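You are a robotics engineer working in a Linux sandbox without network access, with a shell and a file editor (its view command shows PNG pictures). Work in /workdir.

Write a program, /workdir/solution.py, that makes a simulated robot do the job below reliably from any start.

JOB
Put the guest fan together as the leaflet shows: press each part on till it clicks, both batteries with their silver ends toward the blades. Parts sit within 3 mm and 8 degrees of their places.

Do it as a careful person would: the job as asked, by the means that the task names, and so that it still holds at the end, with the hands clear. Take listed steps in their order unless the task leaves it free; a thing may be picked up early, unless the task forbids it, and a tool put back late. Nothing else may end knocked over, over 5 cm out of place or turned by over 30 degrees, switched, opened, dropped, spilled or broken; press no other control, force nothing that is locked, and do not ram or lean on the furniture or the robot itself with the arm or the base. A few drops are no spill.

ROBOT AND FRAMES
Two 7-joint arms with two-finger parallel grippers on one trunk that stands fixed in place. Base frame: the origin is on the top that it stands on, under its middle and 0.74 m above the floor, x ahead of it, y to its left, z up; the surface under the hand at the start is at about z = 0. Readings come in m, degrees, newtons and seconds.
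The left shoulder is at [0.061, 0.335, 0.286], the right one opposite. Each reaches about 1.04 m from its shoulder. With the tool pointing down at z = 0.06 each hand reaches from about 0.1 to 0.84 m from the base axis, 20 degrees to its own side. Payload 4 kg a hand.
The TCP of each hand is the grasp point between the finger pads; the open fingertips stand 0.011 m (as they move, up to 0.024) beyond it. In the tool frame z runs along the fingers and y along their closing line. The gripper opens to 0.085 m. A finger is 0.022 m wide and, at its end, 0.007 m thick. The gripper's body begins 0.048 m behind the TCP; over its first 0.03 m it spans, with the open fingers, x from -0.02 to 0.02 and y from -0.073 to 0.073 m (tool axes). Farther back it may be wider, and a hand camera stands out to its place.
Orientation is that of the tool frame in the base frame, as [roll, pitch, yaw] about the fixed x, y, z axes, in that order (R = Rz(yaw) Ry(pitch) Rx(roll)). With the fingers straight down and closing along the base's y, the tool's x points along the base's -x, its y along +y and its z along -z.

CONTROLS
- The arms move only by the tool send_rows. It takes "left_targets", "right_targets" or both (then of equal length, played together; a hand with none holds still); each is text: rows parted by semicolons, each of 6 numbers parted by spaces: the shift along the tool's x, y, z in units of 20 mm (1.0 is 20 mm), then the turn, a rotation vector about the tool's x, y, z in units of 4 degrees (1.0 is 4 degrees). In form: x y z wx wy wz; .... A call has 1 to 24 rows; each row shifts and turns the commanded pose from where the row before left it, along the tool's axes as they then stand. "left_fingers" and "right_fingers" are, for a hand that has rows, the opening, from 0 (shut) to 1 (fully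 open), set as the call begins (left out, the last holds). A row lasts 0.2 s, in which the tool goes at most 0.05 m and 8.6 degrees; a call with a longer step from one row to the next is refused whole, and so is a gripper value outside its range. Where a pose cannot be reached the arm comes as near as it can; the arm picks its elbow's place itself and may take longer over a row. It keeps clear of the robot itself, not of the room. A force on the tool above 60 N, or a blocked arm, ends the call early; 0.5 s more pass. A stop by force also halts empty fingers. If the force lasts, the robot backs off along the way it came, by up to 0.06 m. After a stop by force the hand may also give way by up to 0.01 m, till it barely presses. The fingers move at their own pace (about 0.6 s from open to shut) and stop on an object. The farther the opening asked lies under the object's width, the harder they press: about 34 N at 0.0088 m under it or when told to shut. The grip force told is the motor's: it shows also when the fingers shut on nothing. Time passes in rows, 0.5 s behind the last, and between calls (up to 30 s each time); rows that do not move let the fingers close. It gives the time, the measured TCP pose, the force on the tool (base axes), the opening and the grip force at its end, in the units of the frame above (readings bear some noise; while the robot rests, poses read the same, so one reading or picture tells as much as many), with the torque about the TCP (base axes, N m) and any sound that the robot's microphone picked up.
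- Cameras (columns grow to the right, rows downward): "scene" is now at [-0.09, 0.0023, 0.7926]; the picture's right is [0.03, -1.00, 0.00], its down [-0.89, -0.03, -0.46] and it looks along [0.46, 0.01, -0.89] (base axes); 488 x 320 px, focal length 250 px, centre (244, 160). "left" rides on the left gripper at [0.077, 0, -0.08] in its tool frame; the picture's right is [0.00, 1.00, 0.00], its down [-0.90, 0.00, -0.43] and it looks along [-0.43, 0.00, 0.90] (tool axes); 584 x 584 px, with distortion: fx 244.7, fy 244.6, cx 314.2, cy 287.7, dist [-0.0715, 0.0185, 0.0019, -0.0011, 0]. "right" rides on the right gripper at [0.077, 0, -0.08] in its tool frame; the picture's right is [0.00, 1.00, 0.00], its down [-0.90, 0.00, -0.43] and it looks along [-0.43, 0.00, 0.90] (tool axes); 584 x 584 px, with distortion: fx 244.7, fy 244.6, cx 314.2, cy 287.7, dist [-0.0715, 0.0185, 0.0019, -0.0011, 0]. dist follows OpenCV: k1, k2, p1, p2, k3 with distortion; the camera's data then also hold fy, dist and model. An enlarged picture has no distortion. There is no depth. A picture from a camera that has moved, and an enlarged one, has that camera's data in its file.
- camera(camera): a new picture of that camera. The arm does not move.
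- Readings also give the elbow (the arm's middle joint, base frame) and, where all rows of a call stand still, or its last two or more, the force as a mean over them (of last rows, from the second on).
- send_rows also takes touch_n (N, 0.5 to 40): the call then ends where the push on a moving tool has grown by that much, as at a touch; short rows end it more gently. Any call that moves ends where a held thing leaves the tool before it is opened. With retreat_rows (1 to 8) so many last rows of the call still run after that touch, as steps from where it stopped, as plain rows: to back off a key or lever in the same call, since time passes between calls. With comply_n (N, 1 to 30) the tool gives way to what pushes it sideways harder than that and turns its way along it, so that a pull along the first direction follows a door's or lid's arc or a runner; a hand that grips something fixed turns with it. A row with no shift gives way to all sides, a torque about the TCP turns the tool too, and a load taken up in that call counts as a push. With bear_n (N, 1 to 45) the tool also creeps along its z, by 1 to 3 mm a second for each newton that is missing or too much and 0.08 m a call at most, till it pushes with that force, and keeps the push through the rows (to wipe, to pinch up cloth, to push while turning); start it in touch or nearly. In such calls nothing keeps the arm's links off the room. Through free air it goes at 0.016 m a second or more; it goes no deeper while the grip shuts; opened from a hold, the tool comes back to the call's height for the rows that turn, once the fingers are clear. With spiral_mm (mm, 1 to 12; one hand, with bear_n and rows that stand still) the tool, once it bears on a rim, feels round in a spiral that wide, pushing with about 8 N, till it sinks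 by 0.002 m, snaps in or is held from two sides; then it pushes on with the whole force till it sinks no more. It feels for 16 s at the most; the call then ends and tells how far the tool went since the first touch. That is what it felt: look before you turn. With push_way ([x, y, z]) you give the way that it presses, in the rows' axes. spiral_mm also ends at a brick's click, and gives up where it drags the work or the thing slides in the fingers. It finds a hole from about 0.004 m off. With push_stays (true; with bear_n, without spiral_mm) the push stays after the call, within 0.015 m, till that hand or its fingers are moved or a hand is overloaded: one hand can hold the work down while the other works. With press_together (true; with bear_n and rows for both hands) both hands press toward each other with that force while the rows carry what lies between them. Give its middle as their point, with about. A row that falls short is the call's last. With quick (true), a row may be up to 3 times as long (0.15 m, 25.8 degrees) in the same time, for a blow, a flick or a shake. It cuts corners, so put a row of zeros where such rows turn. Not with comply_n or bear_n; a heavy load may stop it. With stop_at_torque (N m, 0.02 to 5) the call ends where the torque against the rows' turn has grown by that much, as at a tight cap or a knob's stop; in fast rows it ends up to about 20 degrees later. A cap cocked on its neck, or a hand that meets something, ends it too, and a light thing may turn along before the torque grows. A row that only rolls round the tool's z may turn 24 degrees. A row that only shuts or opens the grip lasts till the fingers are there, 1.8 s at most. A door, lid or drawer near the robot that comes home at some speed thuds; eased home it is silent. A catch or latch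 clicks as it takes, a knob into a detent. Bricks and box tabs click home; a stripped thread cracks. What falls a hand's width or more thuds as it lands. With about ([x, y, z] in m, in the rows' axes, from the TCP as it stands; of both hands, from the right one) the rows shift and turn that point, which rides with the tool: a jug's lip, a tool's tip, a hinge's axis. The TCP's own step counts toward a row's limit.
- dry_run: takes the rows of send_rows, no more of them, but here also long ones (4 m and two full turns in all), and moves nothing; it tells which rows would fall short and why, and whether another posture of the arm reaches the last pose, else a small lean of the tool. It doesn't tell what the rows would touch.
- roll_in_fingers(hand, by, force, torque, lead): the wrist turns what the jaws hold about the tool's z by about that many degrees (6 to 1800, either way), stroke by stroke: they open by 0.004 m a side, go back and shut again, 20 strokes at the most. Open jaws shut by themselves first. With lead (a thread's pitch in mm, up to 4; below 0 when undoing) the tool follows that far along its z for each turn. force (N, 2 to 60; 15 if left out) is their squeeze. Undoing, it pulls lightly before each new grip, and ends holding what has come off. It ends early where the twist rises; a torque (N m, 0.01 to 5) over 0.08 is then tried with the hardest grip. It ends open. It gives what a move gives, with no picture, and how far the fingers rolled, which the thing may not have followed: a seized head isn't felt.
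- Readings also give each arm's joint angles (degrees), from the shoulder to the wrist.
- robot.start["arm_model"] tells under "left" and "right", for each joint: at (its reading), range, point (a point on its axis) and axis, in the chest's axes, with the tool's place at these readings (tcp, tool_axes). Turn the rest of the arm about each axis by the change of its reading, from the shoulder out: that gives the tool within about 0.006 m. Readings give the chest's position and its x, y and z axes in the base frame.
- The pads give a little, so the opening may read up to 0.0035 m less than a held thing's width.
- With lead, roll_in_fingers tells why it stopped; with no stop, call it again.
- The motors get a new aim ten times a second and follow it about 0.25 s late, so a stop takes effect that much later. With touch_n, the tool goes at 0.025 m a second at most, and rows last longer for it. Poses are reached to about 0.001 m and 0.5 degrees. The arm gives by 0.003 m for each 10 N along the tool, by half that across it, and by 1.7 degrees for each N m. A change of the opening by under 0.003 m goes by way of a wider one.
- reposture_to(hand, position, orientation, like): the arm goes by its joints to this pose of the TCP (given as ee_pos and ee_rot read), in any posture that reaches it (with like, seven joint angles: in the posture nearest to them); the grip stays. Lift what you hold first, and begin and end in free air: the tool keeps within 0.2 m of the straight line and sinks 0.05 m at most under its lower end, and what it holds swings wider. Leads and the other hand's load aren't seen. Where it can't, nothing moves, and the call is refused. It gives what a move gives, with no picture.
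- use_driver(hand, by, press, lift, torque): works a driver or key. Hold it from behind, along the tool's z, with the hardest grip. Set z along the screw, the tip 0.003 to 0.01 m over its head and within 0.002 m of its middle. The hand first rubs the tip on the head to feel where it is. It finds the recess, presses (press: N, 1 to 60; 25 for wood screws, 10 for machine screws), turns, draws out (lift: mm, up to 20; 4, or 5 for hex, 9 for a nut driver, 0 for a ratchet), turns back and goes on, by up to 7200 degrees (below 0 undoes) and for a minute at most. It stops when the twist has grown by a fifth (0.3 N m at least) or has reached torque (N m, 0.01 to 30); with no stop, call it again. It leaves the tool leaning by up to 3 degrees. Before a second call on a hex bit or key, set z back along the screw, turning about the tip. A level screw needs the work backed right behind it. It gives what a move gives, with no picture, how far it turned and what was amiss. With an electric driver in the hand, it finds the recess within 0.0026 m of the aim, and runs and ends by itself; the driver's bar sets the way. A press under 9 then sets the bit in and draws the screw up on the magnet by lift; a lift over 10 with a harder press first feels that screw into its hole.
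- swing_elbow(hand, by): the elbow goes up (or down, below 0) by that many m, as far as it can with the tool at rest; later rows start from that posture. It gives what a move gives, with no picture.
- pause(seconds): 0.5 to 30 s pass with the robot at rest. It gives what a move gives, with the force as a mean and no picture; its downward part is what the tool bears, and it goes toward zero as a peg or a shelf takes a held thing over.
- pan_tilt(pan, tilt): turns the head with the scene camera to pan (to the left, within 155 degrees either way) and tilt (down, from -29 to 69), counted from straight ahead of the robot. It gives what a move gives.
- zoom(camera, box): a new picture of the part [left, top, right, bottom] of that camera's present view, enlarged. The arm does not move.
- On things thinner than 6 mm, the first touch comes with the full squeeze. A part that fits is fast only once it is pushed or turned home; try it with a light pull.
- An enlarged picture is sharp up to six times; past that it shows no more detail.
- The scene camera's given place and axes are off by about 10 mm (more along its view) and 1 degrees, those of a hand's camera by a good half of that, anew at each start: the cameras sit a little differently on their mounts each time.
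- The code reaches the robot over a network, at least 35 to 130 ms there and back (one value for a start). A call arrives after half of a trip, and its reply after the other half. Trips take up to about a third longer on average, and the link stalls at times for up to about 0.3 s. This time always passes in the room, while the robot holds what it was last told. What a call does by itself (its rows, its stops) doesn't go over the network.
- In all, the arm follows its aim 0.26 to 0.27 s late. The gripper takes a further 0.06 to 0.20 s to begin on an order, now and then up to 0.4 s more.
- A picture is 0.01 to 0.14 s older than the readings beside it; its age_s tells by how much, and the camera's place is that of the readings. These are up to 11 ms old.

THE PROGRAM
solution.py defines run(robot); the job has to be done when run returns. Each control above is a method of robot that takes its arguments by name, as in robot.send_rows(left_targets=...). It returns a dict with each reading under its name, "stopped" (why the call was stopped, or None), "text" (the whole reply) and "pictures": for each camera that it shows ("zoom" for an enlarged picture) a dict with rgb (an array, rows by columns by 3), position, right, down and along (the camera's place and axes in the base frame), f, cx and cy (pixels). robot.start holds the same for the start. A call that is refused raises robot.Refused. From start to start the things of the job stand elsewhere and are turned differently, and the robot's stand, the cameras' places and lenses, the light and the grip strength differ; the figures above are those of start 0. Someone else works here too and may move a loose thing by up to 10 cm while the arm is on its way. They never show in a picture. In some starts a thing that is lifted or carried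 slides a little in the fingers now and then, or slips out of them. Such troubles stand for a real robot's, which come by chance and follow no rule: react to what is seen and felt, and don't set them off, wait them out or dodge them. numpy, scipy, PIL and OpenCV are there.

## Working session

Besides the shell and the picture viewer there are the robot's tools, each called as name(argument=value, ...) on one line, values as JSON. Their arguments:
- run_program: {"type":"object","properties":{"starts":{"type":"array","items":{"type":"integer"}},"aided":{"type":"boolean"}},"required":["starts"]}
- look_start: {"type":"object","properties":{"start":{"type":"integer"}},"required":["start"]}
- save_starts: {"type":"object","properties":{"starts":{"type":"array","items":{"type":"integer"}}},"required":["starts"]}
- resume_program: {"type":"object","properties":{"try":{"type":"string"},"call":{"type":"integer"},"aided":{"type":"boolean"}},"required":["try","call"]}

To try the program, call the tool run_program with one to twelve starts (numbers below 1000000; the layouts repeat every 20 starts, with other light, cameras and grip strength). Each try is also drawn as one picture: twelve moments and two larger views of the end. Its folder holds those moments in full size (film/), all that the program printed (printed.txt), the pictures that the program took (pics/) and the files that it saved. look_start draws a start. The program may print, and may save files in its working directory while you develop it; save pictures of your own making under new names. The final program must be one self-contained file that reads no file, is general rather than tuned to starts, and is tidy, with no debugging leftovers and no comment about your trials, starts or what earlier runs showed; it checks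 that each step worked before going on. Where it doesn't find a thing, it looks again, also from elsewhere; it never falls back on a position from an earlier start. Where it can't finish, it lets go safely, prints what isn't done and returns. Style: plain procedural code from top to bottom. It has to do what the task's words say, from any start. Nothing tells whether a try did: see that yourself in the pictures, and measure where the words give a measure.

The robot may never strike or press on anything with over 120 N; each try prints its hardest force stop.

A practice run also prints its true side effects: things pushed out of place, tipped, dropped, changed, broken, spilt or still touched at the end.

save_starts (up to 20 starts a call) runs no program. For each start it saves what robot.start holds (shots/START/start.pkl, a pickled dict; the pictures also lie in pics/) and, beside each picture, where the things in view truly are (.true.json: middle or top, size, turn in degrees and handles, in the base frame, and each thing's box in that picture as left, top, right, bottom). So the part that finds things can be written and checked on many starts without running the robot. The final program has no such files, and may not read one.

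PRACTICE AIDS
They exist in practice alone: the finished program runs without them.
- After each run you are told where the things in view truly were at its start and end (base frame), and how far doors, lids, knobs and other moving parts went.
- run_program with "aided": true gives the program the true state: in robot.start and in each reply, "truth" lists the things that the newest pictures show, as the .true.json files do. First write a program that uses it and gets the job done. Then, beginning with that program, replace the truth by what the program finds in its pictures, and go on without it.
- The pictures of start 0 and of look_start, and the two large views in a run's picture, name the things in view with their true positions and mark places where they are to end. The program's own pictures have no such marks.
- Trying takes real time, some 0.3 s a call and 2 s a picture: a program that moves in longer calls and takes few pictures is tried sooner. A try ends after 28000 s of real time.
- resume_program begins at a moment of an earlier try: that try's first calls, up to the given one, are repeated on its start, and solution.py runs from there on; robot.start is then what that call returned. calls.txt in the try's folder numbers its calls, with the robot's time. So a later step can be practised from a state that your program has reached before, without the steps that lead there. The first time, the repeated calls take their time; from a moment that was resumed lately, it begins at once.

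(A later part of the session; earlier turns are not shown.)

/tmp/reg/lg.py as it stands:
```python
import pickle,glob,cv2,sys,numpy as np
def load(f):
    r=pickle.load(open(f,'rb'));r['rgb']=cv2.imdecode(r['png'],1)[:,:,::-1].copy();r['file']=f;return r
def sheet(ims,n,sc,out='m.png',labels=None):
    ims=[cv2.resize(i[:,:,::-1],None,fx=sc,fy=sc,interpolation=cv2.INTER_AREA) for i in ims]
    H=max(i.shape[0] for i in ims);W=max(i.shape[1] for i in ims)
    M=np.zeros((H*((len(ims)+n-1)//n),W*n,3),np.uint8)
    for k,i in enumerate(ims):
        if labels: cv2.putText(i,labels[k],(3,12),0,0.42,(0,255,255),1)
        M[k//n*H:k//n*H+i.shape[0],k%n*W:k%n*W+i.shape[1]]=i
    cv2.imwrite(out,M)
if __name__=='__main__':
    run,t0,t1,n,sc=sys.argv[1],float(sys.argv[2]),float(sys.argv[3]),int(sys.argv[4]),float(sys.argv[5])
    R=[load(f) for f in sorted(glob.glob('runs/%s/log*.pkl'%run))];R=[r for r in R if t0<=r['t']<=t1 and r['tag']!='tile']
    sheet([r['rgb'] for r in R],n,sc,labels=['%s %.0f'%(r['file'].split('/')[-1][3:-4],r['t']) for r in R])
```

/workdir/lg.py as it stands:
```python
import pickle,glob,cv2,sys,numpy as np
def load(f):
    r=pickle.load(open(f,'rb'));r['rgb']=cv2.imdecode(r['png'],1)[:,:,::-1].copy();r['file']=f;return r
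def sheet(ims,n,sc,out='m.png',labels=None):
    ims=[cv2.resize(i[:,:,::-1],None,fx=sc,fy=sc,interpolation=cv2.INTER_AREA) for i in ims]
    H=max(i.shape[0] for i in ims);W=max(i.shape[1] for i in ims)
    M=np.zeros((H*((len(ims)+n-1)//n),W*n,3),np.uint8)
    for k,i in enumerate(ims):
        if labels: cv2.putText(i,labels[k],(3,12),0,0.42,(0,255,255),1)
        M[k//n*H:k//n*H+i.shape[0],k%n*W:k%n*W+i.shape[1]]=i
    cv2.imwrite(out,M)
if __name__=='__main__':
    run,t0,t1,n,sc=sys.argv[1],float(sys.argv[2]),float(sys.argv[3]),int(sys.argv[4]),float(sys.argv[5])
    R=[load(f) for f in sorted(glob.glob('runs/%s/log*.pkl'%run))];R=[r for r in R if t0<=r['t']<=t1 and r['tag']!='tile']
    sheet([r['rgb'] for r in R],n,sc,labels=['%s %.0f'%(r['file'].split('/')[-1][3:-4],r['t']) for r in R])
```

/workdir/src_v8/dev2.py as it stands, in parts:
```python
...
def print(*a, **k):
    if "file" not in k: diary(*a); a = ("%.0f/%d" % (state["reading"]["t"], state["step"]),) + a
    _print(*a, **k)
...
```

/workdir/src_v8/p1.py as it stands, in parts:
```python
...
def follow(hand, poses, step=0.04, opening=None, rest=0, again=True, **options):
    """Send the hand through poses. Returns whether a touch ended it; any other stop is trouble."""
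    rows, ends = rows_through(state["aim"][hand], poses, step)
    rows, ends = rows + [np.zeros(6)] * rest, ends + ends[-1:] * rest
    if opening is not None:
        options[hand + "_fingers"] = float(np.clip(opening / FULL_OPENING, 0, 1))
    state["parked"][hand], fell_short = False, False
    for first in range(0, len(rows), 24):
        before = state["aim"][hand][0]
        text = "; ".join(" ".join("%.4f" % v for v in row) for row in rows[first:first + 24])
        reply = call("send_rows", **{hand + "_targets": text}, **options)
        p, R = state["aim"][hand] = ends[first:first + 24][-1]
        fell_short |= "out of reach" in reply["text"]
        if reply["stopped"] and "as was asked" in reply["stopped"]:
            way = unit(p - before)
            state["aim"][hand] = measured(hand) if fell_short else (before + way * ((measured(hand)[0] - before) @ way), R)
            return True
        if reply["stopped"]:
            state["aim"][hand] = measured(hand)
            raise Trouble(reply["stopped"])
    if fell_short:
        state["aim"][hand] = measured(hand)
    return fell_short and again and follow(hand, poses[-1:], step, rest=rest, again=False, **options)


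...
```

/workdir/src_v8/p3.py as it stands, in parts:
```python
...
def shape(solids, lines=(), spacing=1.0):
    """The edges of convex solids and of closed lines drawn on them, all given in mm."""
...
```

View /workdir/runs/070_start288/film.png

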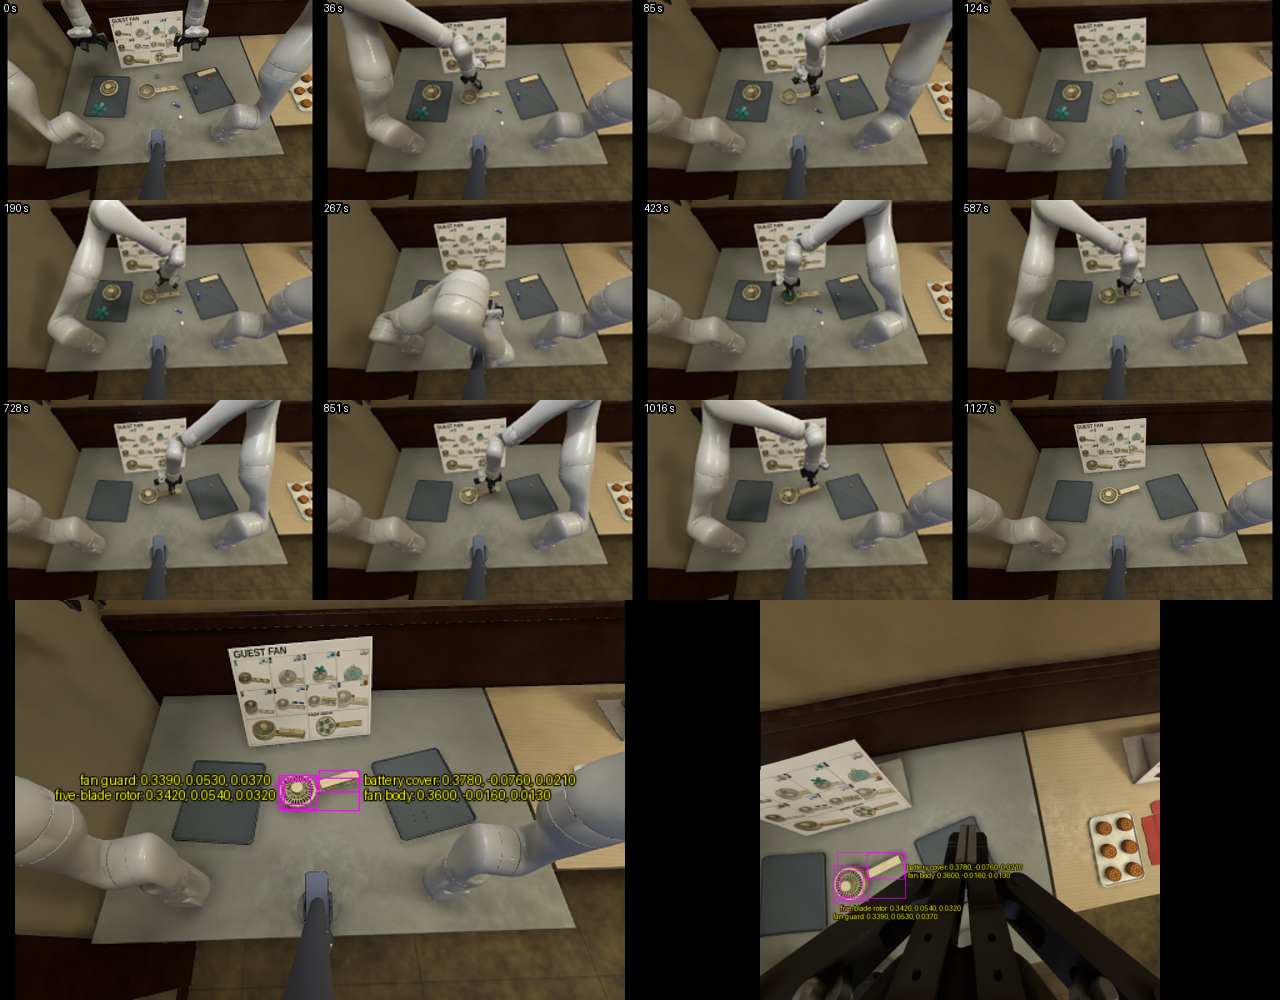

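View /workdir/runs/070_start284/film.png

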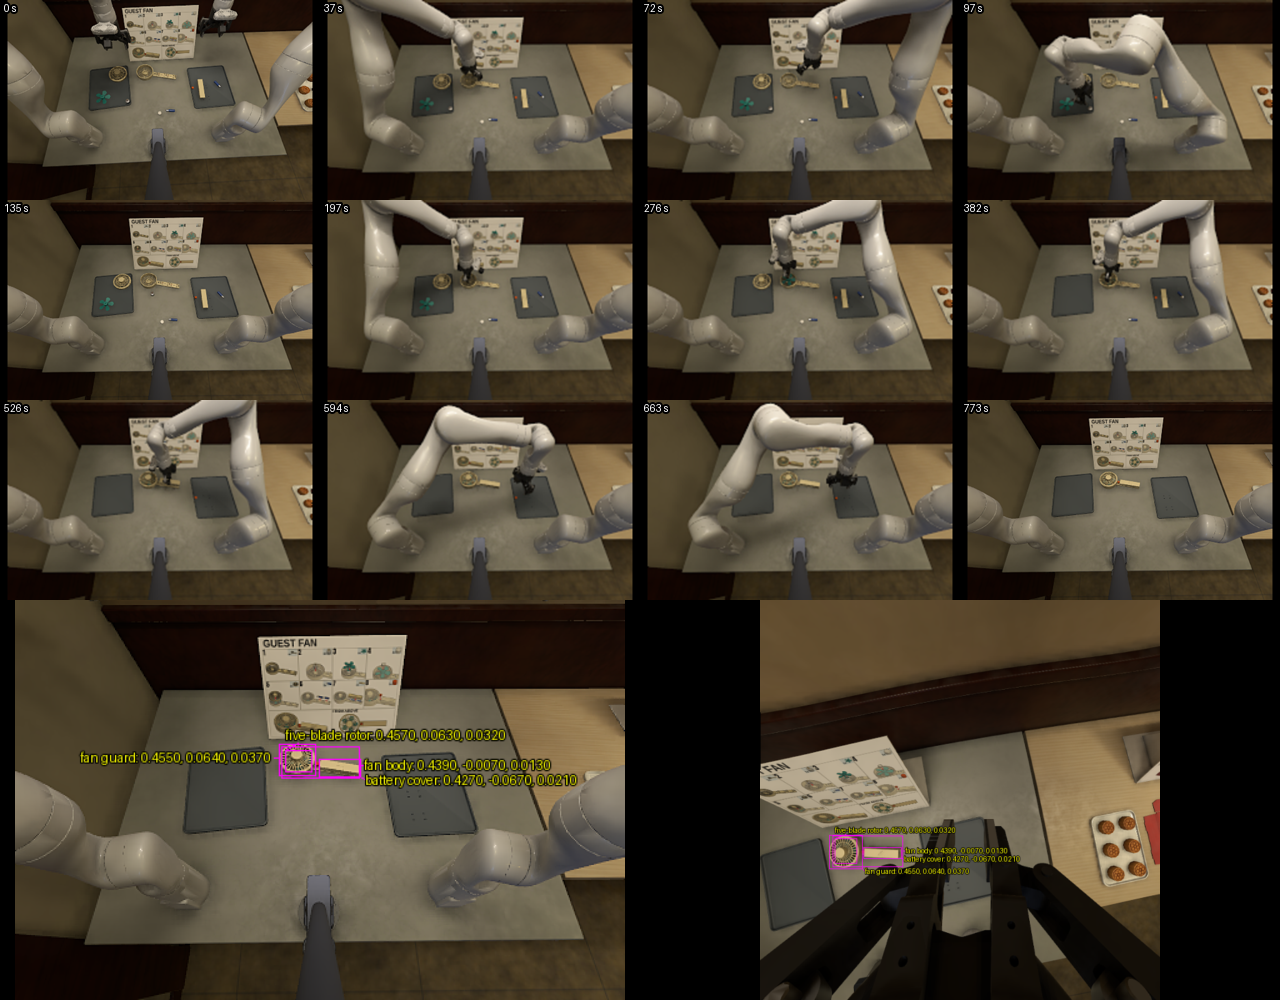

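```bash
cd /workdir && cat > pv.py <<'E'
import sys,glob,cv2,numpy as np
from lg import sheet
d,a,b,n,s=sys.argv[1],int(sys.argv[2]),int(sys.argv[3]),int(sys.argv[4]),int(sys.argv[5])
out=sys.argv[6] if len(sys.argv)>6 else 'm.png'
T={int(l.split()[0]):l.split()[1] for l in open('runs/%s/calls.txt'%d)}
ims=[];lab=[]
for f in sorted(glob.glob('runs/%s/pics/*.png'%d),key=lambda f:int(f.split('/')[-1].split('_')[0])):
    k=int(f.split('/')[-1].split('_')[0])
    if a<=k<=b:
        im=cv2.imread(f)[:,:,::-1];q=s/max(im.shape[:2])
        ims.append(np.clip(cv2.resize(im,None,fx=q,fy=q,interpolation=cv2.INTER_AREA)*1.3,0,255).astype(np.uint8));lab.append('%s %s'%(f.split('/')[-1][:-4],T.get(k,'')))
print(len(ims));sheet(ims,n,1,out=out,labels=lab)
E
ls runs/070_start288/pics | grep png | tr '\n' ' '; echo; awk '{printf "%s:%s:%s ", $1,$2,$4}' runs/070_start288/calls.txt | sed 's/send_rows/r/g' | fold -w 200 | sed -n 28,60p
```

```text
000_left.png 000_right.png 000_scene.png 015_scene.png 016_zoom.png 017_zoom.png 018_zoom.png 019_zoom.png 020_zoom.png 021_zoom.png 022_zoom.png 023_zoom.png 024_zoom.png 025_zoom.png 026_zoom.png 027_zoom.png 031_zoom.png 034_zoom.png 036_zoom.png 040_zoom.png 042_zoom.png 046_zoom.png 049_zoom.png 054_zoom.png 065_zoom.png 067_zoom.png 069_zoom.png 075_zoom.png 078_zoom.png 080_zoom.png 083_zoom.png 085_zoom.png 089_zoom.png 091_zoom.png 100_zoom.png 113_scene.png 114_zoom.png 115_zoom.png 116_zoom.png 117_zoom.png 118_zoom.png 119_zoom.png 120_zoom.png 121_zoom.png 122_zoom.png 123_zoom.png 124_zoom.png 125_zoom.png 129_zoom.png 133_zoom.png 135_zoom.png 137_zoom.png 148_zoom.png 155_zoom.png 237_zoom.png 270_zoom.png 275_zoom.png 279_zoom.png 281_zoom.png 289_zoom.png 294_zoom.png 295_zoom.png 300_zoom.png 301_zoom.png 324_zoom.png 326_zoom.png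 334_zoom.png 337_zoom.png 338_zoom.png 342_zoom.png 343_zoom.png 373_zoom.png 375_zoom.png 384_zoom.png 388_zoom.png 389_zoom.png 393_zoom.png 394_zoom.png 423_zoom.png 425_zoom.png 429_zoom.png 433_zoom.png 434_zoom.png 438_zoom.png 439_zoom.png 459_zoom.png 461_zoom.png 465_zoom.png 468_zoom.png 469_zoom.png 473_zoom.png 474_zoom.png 496_zoom.png 498_zoom.png 508_zoom.png 512_zoom.png 513_zoom.png 517_zoom.png 518_zoom.png 546_zoom.png 548_zoom.png 552_zoom.png 558_zoom.png 559_zoom.png 563_zoom.png 564_zoom.png 575_zoom.png 587_zoom.png 607_zoom.png 608_zoom.png 612_zoom.png 613_zoom.png 626_zoom.png 646_zoom.png 664_zoom.png 679_zoom.png 695_zoom.png 706_zoom.png 731_scene.png 732_zoom.png 733_zoom.png 734_zoom.png 735_zoom.png 736_zoom.png 737_zoom.png 738_zoom.png 739_zoom.png 740_zoom.png 741_zoom.png 742_zoom.png 743_zoom.png 746_zoom.png 749_zoom.png 751_zoom.png 753_zoom.png 755_zoom.png 757_zoom.png 762_zoom.png 765_zoom.png 766_zoom.png 770_zoom.png 771_zoom.png 802_zoom.png 804_zoom.png 808_zoom.png 813_zoom.png 814_zoom.png 818_zoom.png 819_zoom.png 828_zoom.png 832_zoom.png 835_zoom.png 
66.1:r 424:569.6:r 425:569.7:zoom 426:571.0:zoom 427:572.3:r 428:574.7:r 429:575.9:r 430:576.0:zoom 431:576.3:zoom 432:577.2:r 433:578.0:r 434:578.8:r 435:579.6:r 436:580.4:r 437:583.8:r 438:585.6:r 4
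39:587.4:r 440:589.2:r 441:591.0:r 442:592.8:r 443:594.6:r 444:596.4:r 445:598.2:r 446:599.2:r 447:601.0:r 448:602.4:r 449:603.6:r 450:606.1:r 451:608.0:r 452:608.1:zoom 453:610.1:r 454:610.2:zoom 455
:611.0:r 456:613.0:r 457:613.9:r 458:614.6:r 459:615.4:r 460:616.2:r 461:617.2:r 462:619.1:r 463:619.2:zoom 464:621.0:r 465:625.3:r 466:627.1:r 467:627.2:zoom 468:628.8:zoom 469:630.1:r 470:632.5:r 47
1:633.7:r 472:633.7:zoom 473:634.1:zoom 474:635.1:r 475:635.9:r 476:636.6:r 477:637.4:r 478:638.2:r 479:639.0:r 480:642.7:r 481:644.5:r 482:646.2:r 483:648.0:r 484:649.8:r 485:651.6:r 486:653.5:r 487:
655.3:r 488:657.1:r 489:658.3:r 490:660.0:r 491:661.5:r 492:662.6:r 493:663.5:r 494:664.9:r 495:667.5:r 496:670.5:reposture_to 497:672.9:r 498:675.5:r 499:676.7:r 500:676.8:zoom 501:678.8:r 502:679.1:
zoom 503:680.1:r 504:682.1:r 505:683.9:r 506:684.0:zoom 507:685.8:r 508:690.5:r 509:692.9:r 510:694.7:r 511:694.7:zoom 512:696.9:zoom 513:698.5:r 514:700.3:r 515:701.5:r 516:701.6:zoom 517:702.0:zoom 
518:703.0:r 519:704.4:r 520:706.2:r 521:708.0:r 522:709.8:r 523:711.6:r 524:713.4:r 525:715.2:r 526:716.5:r 527:717.6:r 528:717.7:zoom 529:718.8:r 530:719.5:r 531:721.1:r 532:722.9:r 533:724.7:r 534:7
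26.5:r 535:728.3:r 536:730.1:r 537:731.3:r 538:732.5:r 539:732.6:zoom 540:733.7:r 541:734.5:r 542:735.2:r 543:736.0:r 544:736.8:r 545:737.6:r 546:738.4:r 547:739.8:r 548:741.6:r 549:743.4:r 550:745.2:
r 551:747.0:r 552:748.8:r 553:750.6:r 554:752.4:r 555:753.8:r 556:755.0:r 557:756.0:r 558:759.8:r 559:759.8:zoom 560:761.3:zoom 561:762.8:r 562:764.2:r 563:765.4:r 564:765.4:zoom 565:765.7:zoom 566:76
6.6:r 567:767.4:r 568:768.9:r 569:770.7:r 570:772.5:r 571:774.4:r 572:776.1:r 573:777.9:r 574:779.7:r 575:781.1:r 576:782.3:r 577:782.4:zoom 578:783.4:r 579:784.2:r 580:785.0:r 581:785.9:r 582:786.7:r
 583:787.5:r 584:788.2:r 585:789.0:r 586:789.8:r 587:790.6:r 588:791.4:r 589:792.9:r 590:794.7:r 591:796.5:r 592:798.3:r 593:800.1:r 594:801.9:r 595:803.3:r 596:804.5:r 597:804.5:zoom 598:805.6:r 599:
806.4:r 600:807.2:r 601:808.0:r 602:808.9:r 603:809.7:r 604:810.5:r 605:811.9:r 606:813.7:r 607:815.5:r 608:817.3:r 609:819.1:r 610:820.9:r 611:822.7:r 612:824.1:r 613:825.2:r 614:825.3:zoom 615:826.5
:r 616:827.3:r 617:828.1:r 618:828.9:r 619:830.2:r 620:832.0:r 621:833.9:r 622:835.7:r 623:837.5:r 624:839.3:r 625:841.0:r 626:842.9:r 627:844.0:r 628:845.3:r 629:845.4:zoom 630:846.3:r 631:847.1:r 63
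2:847.9:r 633:848.7:r 634:849.5:r 635:851.0:r 636:852.8:r 637:854.6:r 638:856.4:r 639:858.1:r 640:860.0:r 641:861.7:r 642:863.1:r 643:864.3:r 644:864.4:zoom 645:865.4:r 646:866.1:r 647:867.3:r 648:869
.1:r 649:870.9:r 650:872.7:r 651:874.5:r 652:876.2:r 653:877.3:r 654:878.5:r 655:878.5:zoom 656:879.5:r 657:880.3:r 658:881.1:r 659:881.9:r 660:883.1:r 661:884.9:r 662:886.7:r 663:888.5:r 664:890.3:r 
665:891.3:r 666:892.5:r 667:894.1:r 668:896.5:r 669:897.9:r 670:900.7:r 671:902.4:r 672:904.4:r 673:905.8:r 674:907.0:r 675:909.1:r 676:911.9:r 677:914.7:reposture_to 678:915.8:pan_tilt 679:916.0:came
ra 680:916.0:zoom 681:916.1:zoom 682:916.2:zoom 683:916.3:zoom 684:916.4:zoom 685:916.5:zoom 686:916.6:zoom 687:916.6:zoom 688:916.7:zoom 689:916.8:zoom 690:916.9:zoom 691:917.0:zoom 692:928.2:r 693:9
32.4:r 694:932.5:zoom 695:936.1:r 696:938.1:r 697:938.2:zoom 698:940.8:r 699:940.9:zoom 700:943.5:r 701:943.6:zoom 702:961.6:r 703:961.7:zoom 704:963.8:r 705:963.9:zoom 706:964.8:r 707:966.8:r 708:968
.8:r 709:968.9:zoom 710:971.0:r 711:976.4:r 712:976.5:zoom 713:978.3:zoom 714:979.5:r 715:981.3:r 716:982.9:r 717:983.0:zoom 718:983.2:zoom 719:984.2:r 720:985.0:r 721:985.8:r 722:986.7:r 723:987.5:r 
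724:988.3:r 725:989.1:r 726:992.4:r 727:994.2:r 728:996.0:r 729:997.8:r 730:999.6:r 731:1001.4:r 732:1003.2:r 733:1005.0:r 734:1006.8:r 735:1008.6:r 736:1010.4:r 737:1012.2:r 738:1014.0:r 739:1015.4:r
 740:1016.4:r 741:1018.0:r 742:1019.4:r 743:1022.1:r 744:1025.4:reposture_to 745:1028.6:r 746:1031.2:r 747:1033.3:r 748:1033.3:zoom 749:1035.2:r 750:1035.3:zoom 751:1036.1:r 752:1037.9:r 753:1039.9:r 
754:1040.0:zoom 755:1041.7:r 756:1048.1:r 757:1050.6:r 758:1052.8:r 759:1052.9:zoom 760:1056.2:zoom 761:1057.2:r 762:1059.0:r 763:1060.6:r 764:1060.7:zoom 765:1061.3:zoom 766:1062.2:r 767:1063.0:r 768
:1063.8:r 769:1065.8:r 770:1067.6:r 771:1069.0:r 772:1070.0:r 773:1070.1:zoom 774:1071.9:r 775:1076.7:r 776:1077.9:r 777:1078.0:zoom 778:1082.4:r 779:1085.6:r 780:1085.7:zoom 781:1087.0:r 782:1090.6:r
 783:1092.3:r 784:1094.2:r 785:1095.9:r 786:1097.7:r 787:1099.6:r 788:1101.4:r 789:1103.2:r 790:1105.0:r 791:1106.8:r 792:1108.6:r 793:1110.5:r 794:1112.2:r 795:1114.0:r 796:1115.8:r 797:1117.2:r 798:
1118.4:r 799:1119.8:r 800:1121.2:r 801:1122.2:r 802:1124.6:r 803:1127.0:reposture_to 
```

```bash
cd /workdir && grep -n "^def " solution.py | tr '\n' ' ' | sed 's/([^)]*)://g; s/def //g'
```

```text
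65:unit 69:wrap 73:turn 84:heading 88:towards 92:placed 97:chain 101:inverse 105:raised 109:drawn_back 115:apart 120:between 125:tilt_of 129:spun 133:seat_of 138:tool_axes 143:tool_yaw 147:fingertip 153:wrist_from_shoulder 157:wrist_twist 162:upright_posture 174:leaflet_gap 183:post_gap 189:side_gap 194:strain 205:working_strain 212:call 222:reading 226:measured 231:rows_through 246:follow 271:move 280:set_fingers 284:settle 297:route 318:fly 334:park_pose 340:aloft 347:lift_to 353:park 368:travel 380:project 393:camera_axes 397:with_pose 401:corrected 407:enlarge 418:ray_to_plane 424:camera_in_tool 430:on_hand 437:hand_view 442:close_up 450:circle 455:lathe 460:slab 468:along_edges 477:outline 482:shape(solids, lines=(), spacing=1.0): 503:joined 511:rounded 517:block 521:bar 525:lying 530:blade 536:handle 541:cross_mark 584:fan_shape 590:finger_planes 600:behind 612:contour 630:pixels_per_metre 634:resampled 649:edge_strength 656:edge_maps 661:bordered 665:shift_scores 674:search(picture, model, pose, reach, turns=(0,), size=0.0005): 695:nearest_edges 708:displaced 714:refine 746:locate 761:from_above 780:disc 784:paint_out 791:colour_masks 806:peaks 818:share 823:sampled 828:best_heading 834:fitted(picture, model, place, yaw, reach, turns=(0,)): 841:trays 845:floor_at 849:silver_end_first 857:find_leaflet 864:find_trays 872:find_fan 882:find_parts 914:likeness 929:doubts 934:missing 939:bare_table 952:new_spots 961:find_loose 980:find_all 1001:look 1006:on_rim 1013:lies_well 1019:level_guesses 1025:measure_part 1038:confirm_part 1051:held_model_pose 1056:past_held 1063:viewpoint 1080:measure_body 1092:measure_seat 1101:cap_on_stem 1110:check_held 1135:tilts 1141:attitudes 1155:middle_of 1159:lowest_of 1163:vacant 1174:in_head 1178:sweep 1215:markings 1230:turned_about_middle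 1234:lies_flat 1246:can_rest 1255:polished 1264:squared_up 1270:fallen_pose 1300:red_crosses 1317:pose_facing 1329:calibrate 1364:patch_from_above 1374:pose_over 1387:survey 1408:look_over 1422:examine 1446:search_for 1473:obstacles 1480:near 1484:finger_gap 1492:lowest_corner 1498:hand_gap 1505:tallest_under 1513:exposure 1518:clear_route 1526:skim_height 1538:make_grip 1549:grips_for 1556:spare_grips_for 1567:tipped_grips_for 1583:overturning_grips 1592:gripping 1602:most_upright 1617:best_rescue 1640:slot_height 1650:failures 1656:easiest_spin 1669:easiest_seating 1677:best_pick 1690:free_spots 1700:stopovers 1723:holding 1728:tool_for 1733:held_pose 1737:push 1741:pick_up 1779:carry 1789:let_go 1799:lay_flat 1812:set_down 1830:line_up 1843:hold_at 1850:press 1873:push_home 1894:press_on 1917:set_on_stem 1935:best_poke 1950:poke_home 1971:fit_part 2007:make_safe 2022:run 
```

```bash
cd /workdir && python pv.py 070_start288 546 771 7 230 m.png; sed -n 1,64p solution.py
```

```text
43
"""Put the guest fan together: motor, rotor, rotor cap, guard, two batteries, cover, switch cap.

Lengths are in metres, angles in degrees. A pose is a pair (position, rotation matrix).
A part's pose is that of the middle of its foot. The fan body's pose is that of the middle of
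its head, with x along the handle.
"""
import cv2
import numpy as np
from scipy.optimize import least_squares
from scipy.spatial import ConvexHull
from scipy.spatial.transform import Rotation

UP = np.array([0.0, 0.0, 1.0])
HANDS = ("left", "right")
SIDE = {"left": 1, "right": -1}
SHOULDER = {"left": np.array([0.061, 0.335, 0.286]), "right": np.array([0.061, -0.335, 0.286])}
UPPER_ARM, FOREARM, HAND_LENGTH = 0.421, 0.314, 0.31
FULL_OPENING, FINGER_HALF_WIDTH = 0.085, 0.011
# Balls (x, y, z, radius) in the tool frame that hold the gripper, its cameras and the wrist.
HAND_BALLS = np.array([[0, 0.012, 0.012, 0.013], [0, -0.012, 0.012, 0.013], [0, 0.04, -0.04, 0.025],
                       [0, -0.04, -0.04, 0.025], [0.083, 0, -0.093, 0.03], [0.055, 0.03, -0.16, 0.025],
                       [0.055, -0.03, -0.16, 0.025], [0, 0, -0.1, 0.045], [0, 0, -0.2, 0.047], [0, 0, -0.3, 0.06]])
# The robot's own upright posts (x, y, radius, top): the arms' feet and the head's pole.
POSTS = [(0.061, 0.335, 0.055, 0.34), (0.061, -0.335, 0.055, 0.34), (0.03, 0.0, 0.05, 0.03), (-0.02, 0.0, 0.04, 0.9)]
LEAFLET_HALF_WIDTH, LEAFLET_TOP, LEAFLET_LEAN = 0.21, 0.265, 27.0
TABLE_HALF_WIDTH, TRAY_HALF, TRAY_FLOOR = 0.6, np.array([0.14, 0.12]), 0.005
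CARRY_HEIGHT, HUB_HEIGHT = 0.064, 0.0169

# width: across the grip; tip: height of the fingertips above the foot; least: the lowest that a corner of a
# leaning finger may come; entry: height of the foot when it first meets the fan; spins: turns that leave it alike;
# plan: seen from above, it lies within the second figure of a line that reaches the first figure along x.
ANY_TURN = tuple(range(0, 360, 15))
PARTS = {
    "motor": dict(width=0.024, tip=0.0095, least=0.009, height=0.030, entry=0.012, spins=ANY_TURN, plan=(0, 0.012)),
    "rotor": dict(width=0.0238, tip=0.0085, least=0.008, height=0.022, entry=0.035, spins=ANY_TURN, plan=(0, 0.044)),
    "rotor cap": dict(width=0.021, tip=0.0025, least=0.0018, height=0.011, entry=0.043, spins=ANY_TURN, plan=(0, 0.0105)),
    "guard": dict(width=0.035, tip=0.020, least=0.019, height=0.033, entry=0.027, spins=ANY_TURN, plan=(0, 0.056)),
    "battery": dict(width=0.014, tip=0.003, least=0.0018, height=0.014, entry=0.024, spins=(0,), plan=(0.019, 0.008)),
    "cover": dict(width=0.029, tip=0.006, least=0.003, height=0.018, entry=0.027, spins=(0, 180), plan=(0.048, 0.017)),
    "switch cap": dict(width=0.014, tip=0.0056, least=0.002, height=0.012, entry=0.020, spins=ANY_TURN, plan=(0, 0.007)),
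}
# The hardest that a part is pressed, in N. The cover clicks easily and would twist in the fingers under more.
FORCES = dict.fromkeys(PARTS, 18) | {"rotor": 9, "rotor cap": 14, "cover": 12, "switch cap": 24}
# The parts that are let go of before they are pressed, and how far above their seats.
LET_GO_AT = {"rotor": 0.005, "rotor cap": 0.002}
# Where a part catches on an edge, it is tried again this far along and across the handle, and turned by this much.
NUDGES = [(0, 0, 0), (-0.0006, 0.0008, 0), (0.0006, -0.0008, 0), (-0.001, 0, 0.7), (0.001, 0, -0.7), (0, 0.0015, 0), (0, -0.0015, 0)]
COLOURS = {"rotor": "teal", "battery": "blue", "switch cap": "orange"}
# How well a part must agree with a picture from afar to count as found. The large parts are looked for first.
LEAST_AGREEMENT = {"guard": 0.45, "cover": 0.52, "rotor": 0.5, "battery": 0.5, "switch cap": 0.45, "rotor cap": 0.55, "motor": 0.6}
# The leaflet's steps: the part, and where its foot belongs along the handle and in height.
STEPS = [("motor", 0.0, 0.0045), ("rotor", 0.0, 0.021), ("rotor cap", 0.0, 0.038), ("guard", 0.0, 0.021),
         ("battery", 0.10605, 0.012), ("battery", 0.16305, 0.012), ("cover", 0.1343, 0.012), ("switch cap", 0.064, 0.012)]
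CROSSES = np.array([[0.08875, 0.00165, 0.0123], [0.14575, 0.00165, 0.0123]])

state = {}


class Trouble(Exception):
    """A step did not go as planned and has to be begun again."""


# ---------------------------------------------------------------- geometry
```

View /workdir/m.png

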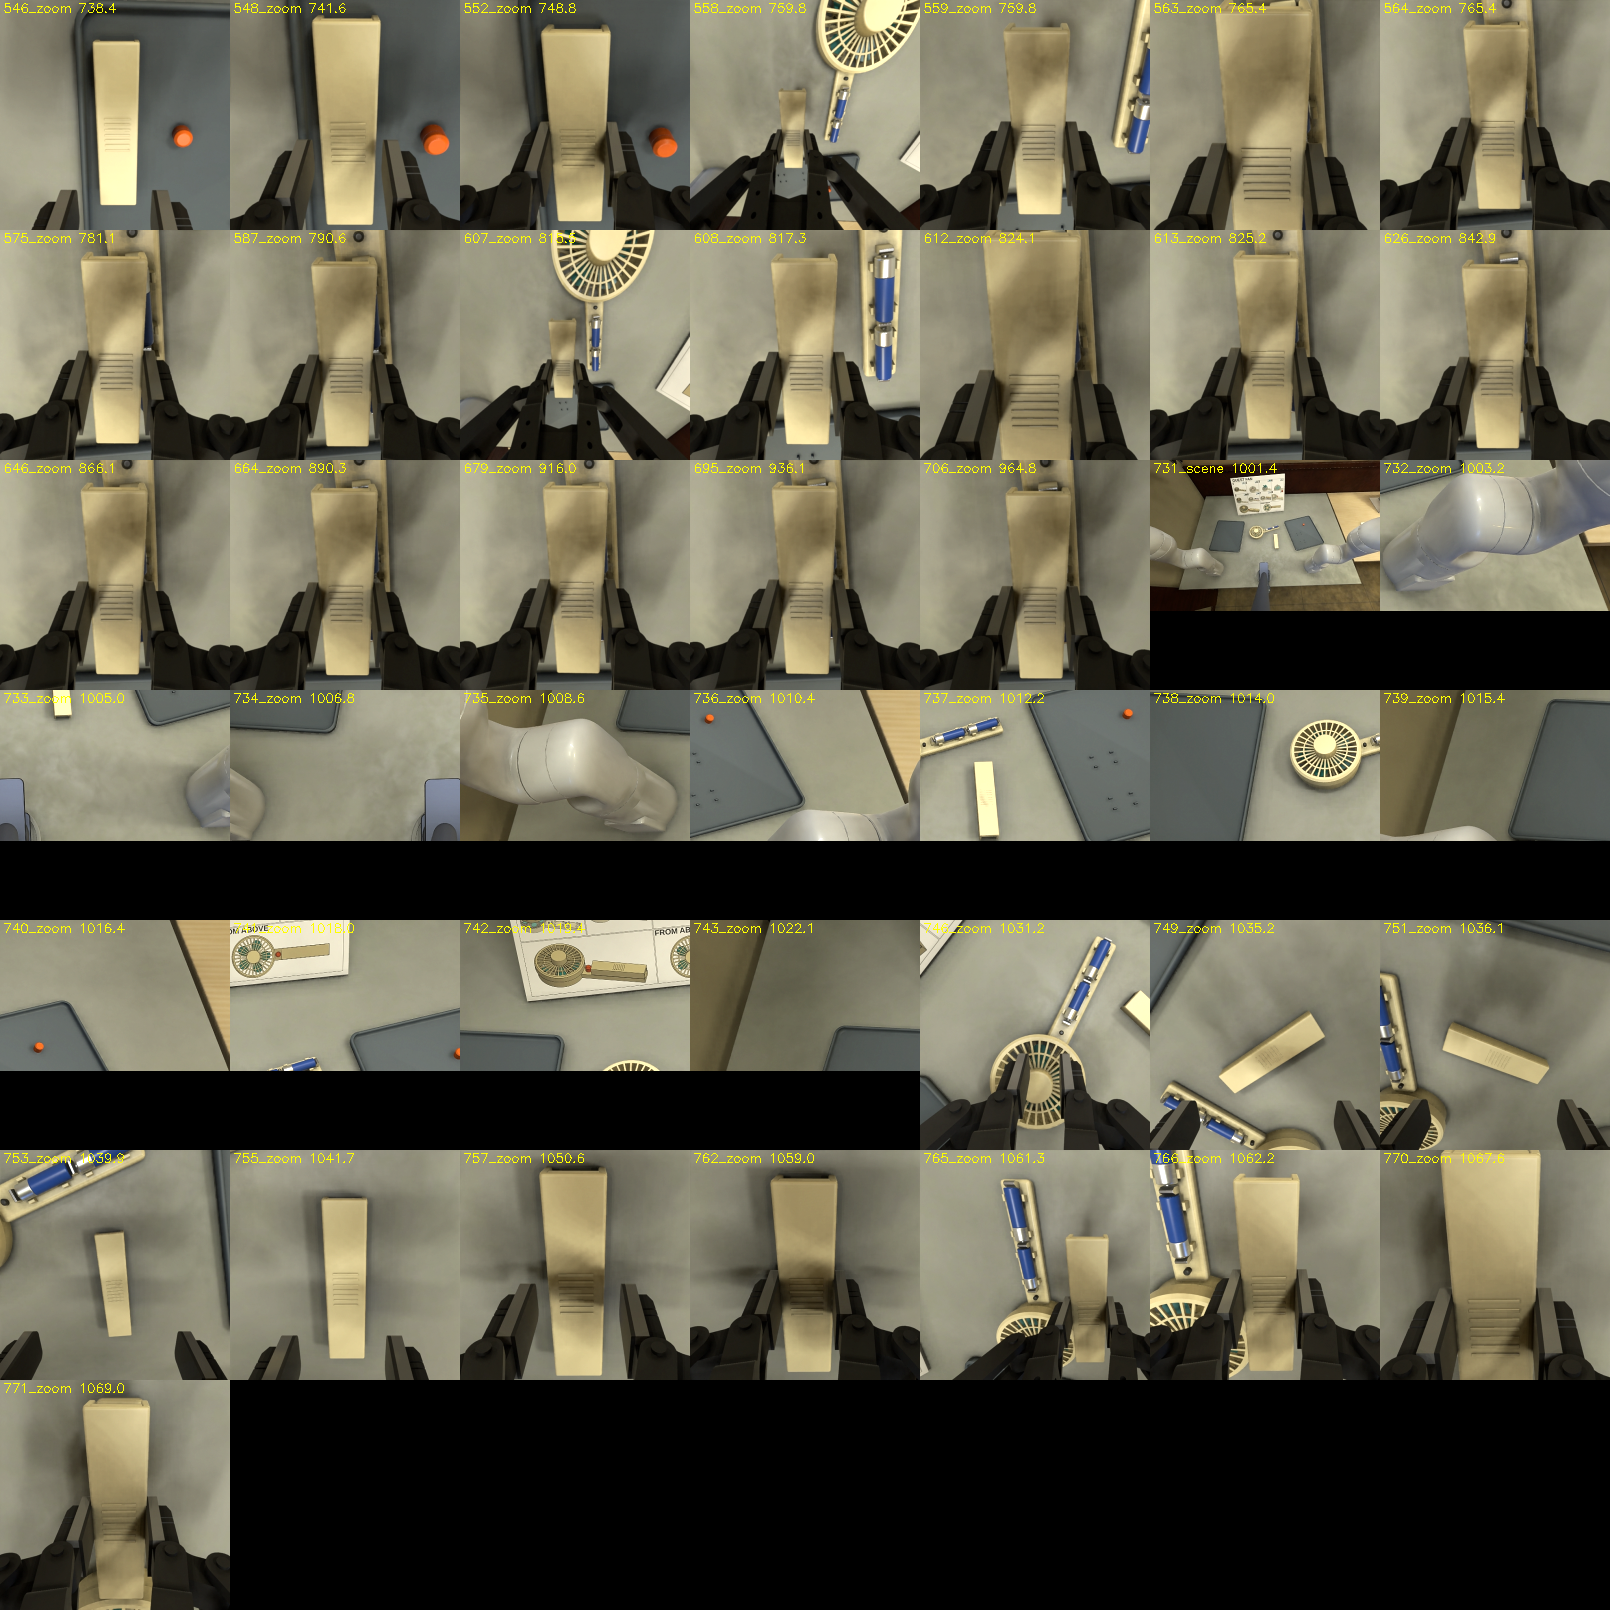

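```bash
cd /workdir && sed -n 1720,2054p solution.py
```

```text
# ---------------------------------------------------------------- handling parts

def holding(hand):
    held = state["held"]
    return held is not None and reading(hand, "finger_force") > 8 and reading(hand, "gripper_width") > min(0.008, held["grip"]["width"] / 2)


def tool_for(part_pose):
    """The tool's pose that has the held part at this pose."""
    return chain(part_pose, inverse(state["held"]["in_hand"]))


def held_pose(hand):
    return chain(measured(hand), state["held"]["in_hand"])


def push(hand):
    return reading(hand, "wrist_force")[2]


def pick_up(hand, thing, grip, spin):
    kind, pose, pictures = thing["kind"], thing["pose"], []
    tool = gripping(kind, spun(pose, spin), grip)
    state["last_place"] = pose[0]
    travel(hand, drawn_back(tool, 0.085), opening=grip["opening"], rest=2)
    if np.linalg.norm(measured(hand)[0] - drawn_back(tool, 0.085)[0]) > 0.04:
        state["failed"].append((hand, tool))
        raise Trouble("the %s hand does not get over the %s" % (hand, kind))
    if lies_well(kind, pose):
        pictures.append(look(hand, kind, pose, 0.025))
        pose = measure_part(kind, pose, pictures[0])
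        tool = gripping(kind, spun(pose, spin), grip)
    clear = placed(pose, SHAPES[kind]["points"])[:, 2].max() + 0.008 - lowest_corner(tool, grip["opening"])
    move(hand, [drawn_back(tool, clear)], step=0.02, rest=2)
    pictures.append(look(hand, kind, pose, 0.006))
    thing["pose"] = confirm_part(kind, pose, pictures)
    pose = spun(thing["pose"], spin)
    tool = gripping(kind, pose, grip)
    state["failed"].append((hand, tool))
    move(hand, [drawn_back(tool, clear)], step=0.01)
    if follow(hand, [tool], step=0.003, touch_n=4):
        short = measured(hand)[0][2] - tool[0][2]
        if short > 0.002:
            raise Trouble("a finger came down on something beside the %s" % kind)
        tool = raised(tool, max(0.0, short) + 0.001)
        move(hand, [tool])
    settle(hand, tool, within=0.0005, tries=5)
    set_fingers(hand, 0.0)
    found, nominal = chain(inverse(measured(hand)), pose), inverse(grip["pose"])
    lean = np.degrees(Rotation.from_matrix(found[1] @ nominal[1].T).as_rotvec()[1])
    in_hand = (np.array([found[0][0], nominal[0][1], found[0][2]]), turn("y", lean) @ nominal[1])
    state["held"] = dict(kind=kind, step=state["step"], hand=hand, grip=grip, spin=spin, in_hand=in_hand, as_gripped=in_hand)
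    state["things"] = [other for other in state["things"] if other is not thing]
    check_held(hand)
    state["failed"].pop()
    move(hand, [raised(state["aim"][hand], CARRY_HEIGHT - min(pose[0][2], lowest_of(kind, pose)))], step=0.012)


def carry(hand, part_pose):
    """Bring the held part over this pose."""
    kind = state["held"]["kind"]
    goal = tool_for(raised(part_pose, CARRY_HEIGHT - lowest_of(kind, part_pose)))
    lift_to(hand, max(goal[0][2], measured(hand)[0][2] + CARRY_HEIGHT - lowest_of(kind, held_pose(hand))) - 0.002)
    travel(hand, goal)
    if not holding(hand):
        raise Trouble("the %s is no longer held" % kind)


def let_go(hand):
    """Take the load off the fingers, open them a little and draw them up."""
    if push(hand) > 4:
        follow(hand, [raised(state["aim"][hand], min(0.008, (push(hand) - 2) / 3000))])
    set_fingers(hand, state["held"]["grip"]["width"] + 0.008)
    state["held"] = None
    move(hand, [drawn_back(state["aim"][hand], 0.03)], step=0.008)
    lift_to(hand, 0.11)


def lay_flat(hand):
    """Lower the cover, which stands on its far end, so that it swivels between the pads till it almost lies flat."""
    tool, part, pads = state["aim"][hand], held_pose(hand), np.array([0, 0, 0.016])
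    far_end = placed(part, [-0.062 * state["held"]["grip"]["end"], 0, 0])
    tipping = np.radians(tilt_of(part) - 8) * unit(np.cross(part[1][:, 2], UP))
    righting = np.arccos(-tool[1][2, 2]) * unit(np.cross(UP, tool[1][:, 2]))
    poses = []
    for share in np.linspace(0, 1, 13)[1:]:
        R = Rotation.from_rotvec(np.interp(share, [0.3, 1], [0, 1]) * righting).as_matrix() @ tool[1]
        poses.append((far_end + Rotation.from_rotvec(share * tipping).apply(placed(tool, pads) - far_end) - R @ pads, R))
    follow(hand, poses, step=0.01, touch_n=20)


def set_down(hand):
    """Stand the held part on a free place of the table or of a tray, as upright as the grip allows."""
    kind = state["held"]["kind"]
    for pose in stopovers(hand)[:4]:
        state["last_place"] = pose[0]
        carry(hand, pose)
        if not follow(hand, [tool_for(raised(pose, 0.01))], step=0.005, touch_n=3):
            follow(hand, [tool_for(raised(pose, -0.008))], step=0.0015, touch_n=3)
        position, axes = held_pose(hand)
        if position[2] < pose[0][2] + 0.007:
            if "end" in state["held"]["grip"]:
                lay_flat(hand)
            let_go(hand)
            state["things"].append(dict(kind=kind, pose=(np.r_[position[:2], floor_at(position)], turn("z", heading(axes[:, 0])))))
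            return
    raise Trouble("there is no free place for the %s" % kind)


def line_up(hand, step, spin, height):
    """Bring the held part this high over its seat, looking at the fan and at the part on the way."""
    lift_to(hand, measured(hand)[0][2] + CARRY_HEIGHT - held_pose(hand)[0][2] - 0.002)
    measure_body(hand, tool_for(raised(spun(seat_of(step), spin), CARRY_HEIGHT - STEPS[step][2])))
    check_held(hand)
    seat, here = spun(seat_of(step), spin), state["aim"][hand]
    low = max(height + seat[0][2], skim_height(here, tool_for(seat)))
    move(hand, [raised(here, low - held_pose(hand)[0][2])], step=0.012)
    move(hand, [tool_for(raised(seat, low - seat[0][2]))], step=0.015)
    move(hand, [tool_for(raised(seat, height))], step=0.005, touch_n=5, rest=2)
    measure_seat(hand)


def hold_at(hand, part_pose):
    """Look at the held part once more and bring it exactly to this pose."""
    check_held(hand)
    move(hand, [tool_for(part_pose)], step=0.005)
    settle(hand, tool_for(part_pose))


def press(hand, force, above_seat):
    """Push down till it clicks, and take the load off again. above_seat() tells how far the part still has to go.

    Under load the arm swerves away from its shoulder, and a few newtons sideways lever the motor out of its clips.
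    So the aim leans towards the shoulder, and gives way to whatever sideways force is left. Returns whether it clicked.
    """
    free_lag = measured(hand)[0][2] - state["aim"][hand][0][2]
    follow(hand, [raised(state["aim"][hand], -above_seat())], step=0.001, touch_n=3, rest=3)
    (start, R), depth, given = state["aim"][hand], 0.0, np.zeros(3)
    inwards = unit((SHOULDER[hand] - start) * [1, 1, 0])
    for _ in range(60):
        if state["clicked"] or push(hand) > (force if above_seat() < 0.0065 else 8) or above_seat() < -0.005:
            break
        depth += 0.0007
        given += 0.00012 * np.array(reading(hand, "wrist_force")) * [1, 1, 0]
        lag = measured(hand)[0][2] - (start[2] - depth) - free_lag
        follow(hand, [(start - depth * UP + 0.22 * lag * inwards + given, R)], step=0.0005, rest=4)
    lag = measured(hand)[0][2] - state["aim"][hand][0][2] - free_lag
    if lag > 0.001:
        follow(hand, [(start + (lag - 0.001 - depth) * UP + 0.5 * given, R)], step=0.0015, rest=1)
    return state["clicked"]


def push_home(hand, kind, seat):
    """Let go of the rotor or of its cap and press it home with the fingertips. Gripped as it clicks, it would wrench the motor out.

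    The fingers straddle the rotor's peg. Where the arm allows it they stand upright, so that their flat ends keep the part level.
    """
    opening, top = (0.01, HUB_HEIGHT) if kind == "rotor" else (0.0, PARTS[kind]["height"])
    position, R = state["aim"][hand]
    if working_strain(hand, (position, tool_axes(tool_yaw(R)))) < 7:
        R = tool_axes(tool_yaw(R))
    lowest_edge = -FINGER_HALF_WIDTH * np.sign(R[2, 0]) * (abs(R[2, 0]) > 0.05)
    tool = (seat[0] + top * UP - R @ [lowest_edge, 0, fingertip(opening)], R)
    let_go(hand)
    move(hand, [raised(tool, 0.03)], step=0.01, opening=opening, rest=2)
    move(hand, [raised(tool, 0.014)], step=0.005, rest=2)
    settle(hand, raised(tool, 0.014))
    home = press(hand, FORCES[kind], lambda: measured(hand)[0][2] - tool[0][2])
    move(hand, [raised(tool, 0.02)], step=0.005)
    if not home:
        raise Trouble("the %s does not click" % kind)


def press_on(hand, step):
    """Press the held part home and let go of it."""
    kind, _, seat_height = STEPS[step]
    height = PARTS[kind]["entry"] + 0.005 - seat_height
    for nudges in (NUDGES[:3], NUDGES):
        spin = easiest_seating(hand, state["held"]["grip"], step)[1]
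        line_up(hand, step, spin, height)
        seat = seat_of(step)
        for along, across, twist in nudges:
            hold_at(hand, chain(seat, (np.array([along, across, height]), turn("z", spin + twist))))
            before = state["aim"][hand]
            if kind in LET_GO_AT:
                follow(hand, [raised(before, LET_GO_AT[kind] - height)], step=0.001, touch_n=2.5)
                if held_pose(hand)[0][2] - seat[0][2] < LET_GO_AT[kind] + 0.0025:
                    push_home(hand, kind, seat)
                    return
            elif press(hand, FORCES[kind], lambda: held_pose(hand)[0][2] - seat[0][2]):
                let_go(hand)
                return
            move(hand, [before], step=0.004, rest=2)
    raise Trouble("the %s does not click" % kind)


def set_on_stem(hand, step):
    """The fingers do not fit between guard and cover, so the switch cap is first set loosely on its stem."""
    grip = state["held"]["grip"]
    spin = easiest_seating(hand, grip, step)[1]
    height = slot_height(grip, spin)
    line_up(hand, step, spin, height + 0.007)
    hold_at(hand, raised(spun(seat_of(step), spin), height + 0.007))
    lowest = tool_for(raised(spun(seat_of(step), spin), height))
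    follow(hand, [lowest], step=0.001, touch_n=2.5)
    lowest = raised(lowest, max(0.0, measured(hand)[0][2] - lowest[0][2]))
    if settle(hand, lowest, within=0.00035, tries=28) > 0.001:
        raise Trouble("the switch cap does not come over its stem")
    state["last_place"] = seat_of(step)[0]
    let_go(hand)
    if not cap_on_stem(hand):
        raise Trouble("the switch cap has not stayed on its stem")


def best_poke(step):
    """The cost, the hand and its pose relative to the seat for pressing the switch cap with a corner of the shut fingers."""
    choices = []
    for yaw, lean, along in ((180, 36, -0.0003), (180, 31, -0.0016), (0, -33, -0.001), (0, 51, 0.0006)):
        for roll in (-15, 0, 15):
            R = turn("x", roll) @ tool_axes(yaw, lean)
            corner = R @ [-np.sign(lean) * FINGER_HALF_WIDTH, -0.004 * np.sign(R[2, 1]) * (roll != 0), fingertip(0.0)]
            touch = (np.array([along, 0, PARTS["switch cap"]["height"]]) - corner, R)
            tool = chain(seat_of(step), touch)
            for hand in HANDS:
                cost = working_strain(hand, tool) + 0.4 * state["parked"][hand]
                choices.append((cost + abs(roll) / 8 + (lean < 0) + 200 * abs(along) + 6 * failures(hand, tool), hand, touch))
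    return min(choices, key=lambda choice: choice[0])


def poke_home(step):
    """Press the switch cap home where it stands on its stem."""
    _, hand, touch = best_poke(step)
    state["failed"].append((hand, chain(seat_of(step), touch)))
    for shift in (0.0, -0.0008, 0.0008):
        set_fingers(hand, 0.0)
        measure_body(hand, raised(chain(seat_of(step), touch), 0.07))
        move(hand, [raised(chain(seat_of(step), touch), 0.07)])
        move(hand, [raised(chain(seat_of(step), touch), 0.016)], step=0.005, touch_n=5, rest=2)
        measure_seat(hand)
        tool = chain(seat_of(step), (touch[0] + [shift, 0, 0], touch[1]))
        move(hand, [raised(tool, 0.012)], step=0.005)
        settle(hand, raised(tool, 0.012))
        home = press(hand, FORCES["switch cap"], lambda: measured(hand)[0][2] - tool[0][2])
        move(hand, [raised(state["aim"][hand], 0.025)], step=0.008)
        move(hand, [raised(tool, 0.07)], step=0.02)
        if home:
            return
    raise Trouble("the switch cap does not click")


def fit_part(step, careful):
    """One try at a step of the leaflet. It ends with a click, or with the part moved to a better place."""
    kind = STEPS[step][0]
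    candidates = [thing for thing in state["things"] if thing["kind"] == kind and lies_well(kind, thing["pose"])]
    if careful or not candidates:
        thing = search_for(kind)
        candidates = [thing] if thing else [other for other in state["things"] if other["kind"] == kind]
    if not candidates:
        raise Trouble("the %s is nowhere to be seen" % kind)
    thing = candidates[0]
    if kind == "switch cap" and apart(thing["pose"], seat_of(step)) < 0.005 and tilt_of(thing["pose"]) < 30:
        poke_home(step)
        return
    if lies_well(kind, thing["pose"]):
        picks = [(best_pick(thing, grips_for(kind), step), thing) for thing in candidates]
        (cost, hand, grip, spin), thing = min(picks, key=lambda pick: pick[0][0])
        spare = best_pick(thing, grips_for(kind) + spare_grips_for(kind)) if cost > 8 else [np.inf]
        stopover = spare[0] + 5 < cost
    else:
        spare, stopover = best_rescue(thing), True
    if stopover:
        cost, hand, grip, spin = spare
    if cost > 45:
        state["mistaken"].append((kind, thing["pose"][0]))
        raise Trouble("there is no way to grip the %s" % kind)
    pick_up(hand, thing, grip, spin)
    if stopover:
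        set_down(hand)
    elif kind == "switch cap":
        set_on_stem(hand, step)
        if not state["clicked"]:
            poke_home(step)
    else:
        press_on(hand, step)


def make_safe():
    """Set down what is held, open the hands and take them up."""
    held = state["held"]
    if held and held["step"] == state["step"] and holding(held["hand"]):
        set_down(held["hand"])
    if state["held"]:
        state["last_place"] = held_pose(held["hand"])[0]
        let_go(held["hand"])
    for hand in HANDS:
        if state["aim"][hand][0][2] < 0.08:
            follow(hand, [drawn_back(state["aim"][hand], 0.012)], step=0.005)
            set_fingers(hand, reading(hand, "gripper_width") + 0.012 * (reading(hand, "gripper_width") > 0.005))
        park(hand)


def run(robot):
    state.update(robot=robot, reading=robot.start, parked=dict.fromkeys(HANDS, False), mounts={}, held=None,
                 table_middle=0.0, leaflet=None, body=None, things=[], hints={}, last_place=np.zeros(3),
                 step=0, clicked=False, came_loose=False, failed=[], mistaken=[])
    state["aim"] = {hand: measured(hand) for hand in HANDS}
    lost_track, tries = True, 0
    while state["step"] < len(STEPS) and tries < 15:
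        tries += 1
        try:
            if lost_track:
                make_safe()
                survey()
            fit_part(state["step"], careful=tries > 1)
            lost_track = False
        except (Trouble, robot.Refused) as trouble:
            print("Trying again:", trouble)
            lost_track = True
        if state["clicked"]:
            state.update(step=state["step"] + 1, clicked=False, failed=[], mistaken=[])
            tries = 0
    for _ in range(3):
        try:
            make_safe()
            break
        except (Trouble, robot.Refused) as trouble:
            print("While taking the hands away:", trouble)
    left_over = [kind for kind, _, _ in STEPS[state["step"]:]]
    if left_over:
        print("Not fitted:", ", ".join(left_over))
    if state["came_loose"]:
        print("Not done: a part was heard to pop out of its clips after it had clicked in.")
    if not left_over and not state["came_loose"]:
        print("The fan is put together.")
```

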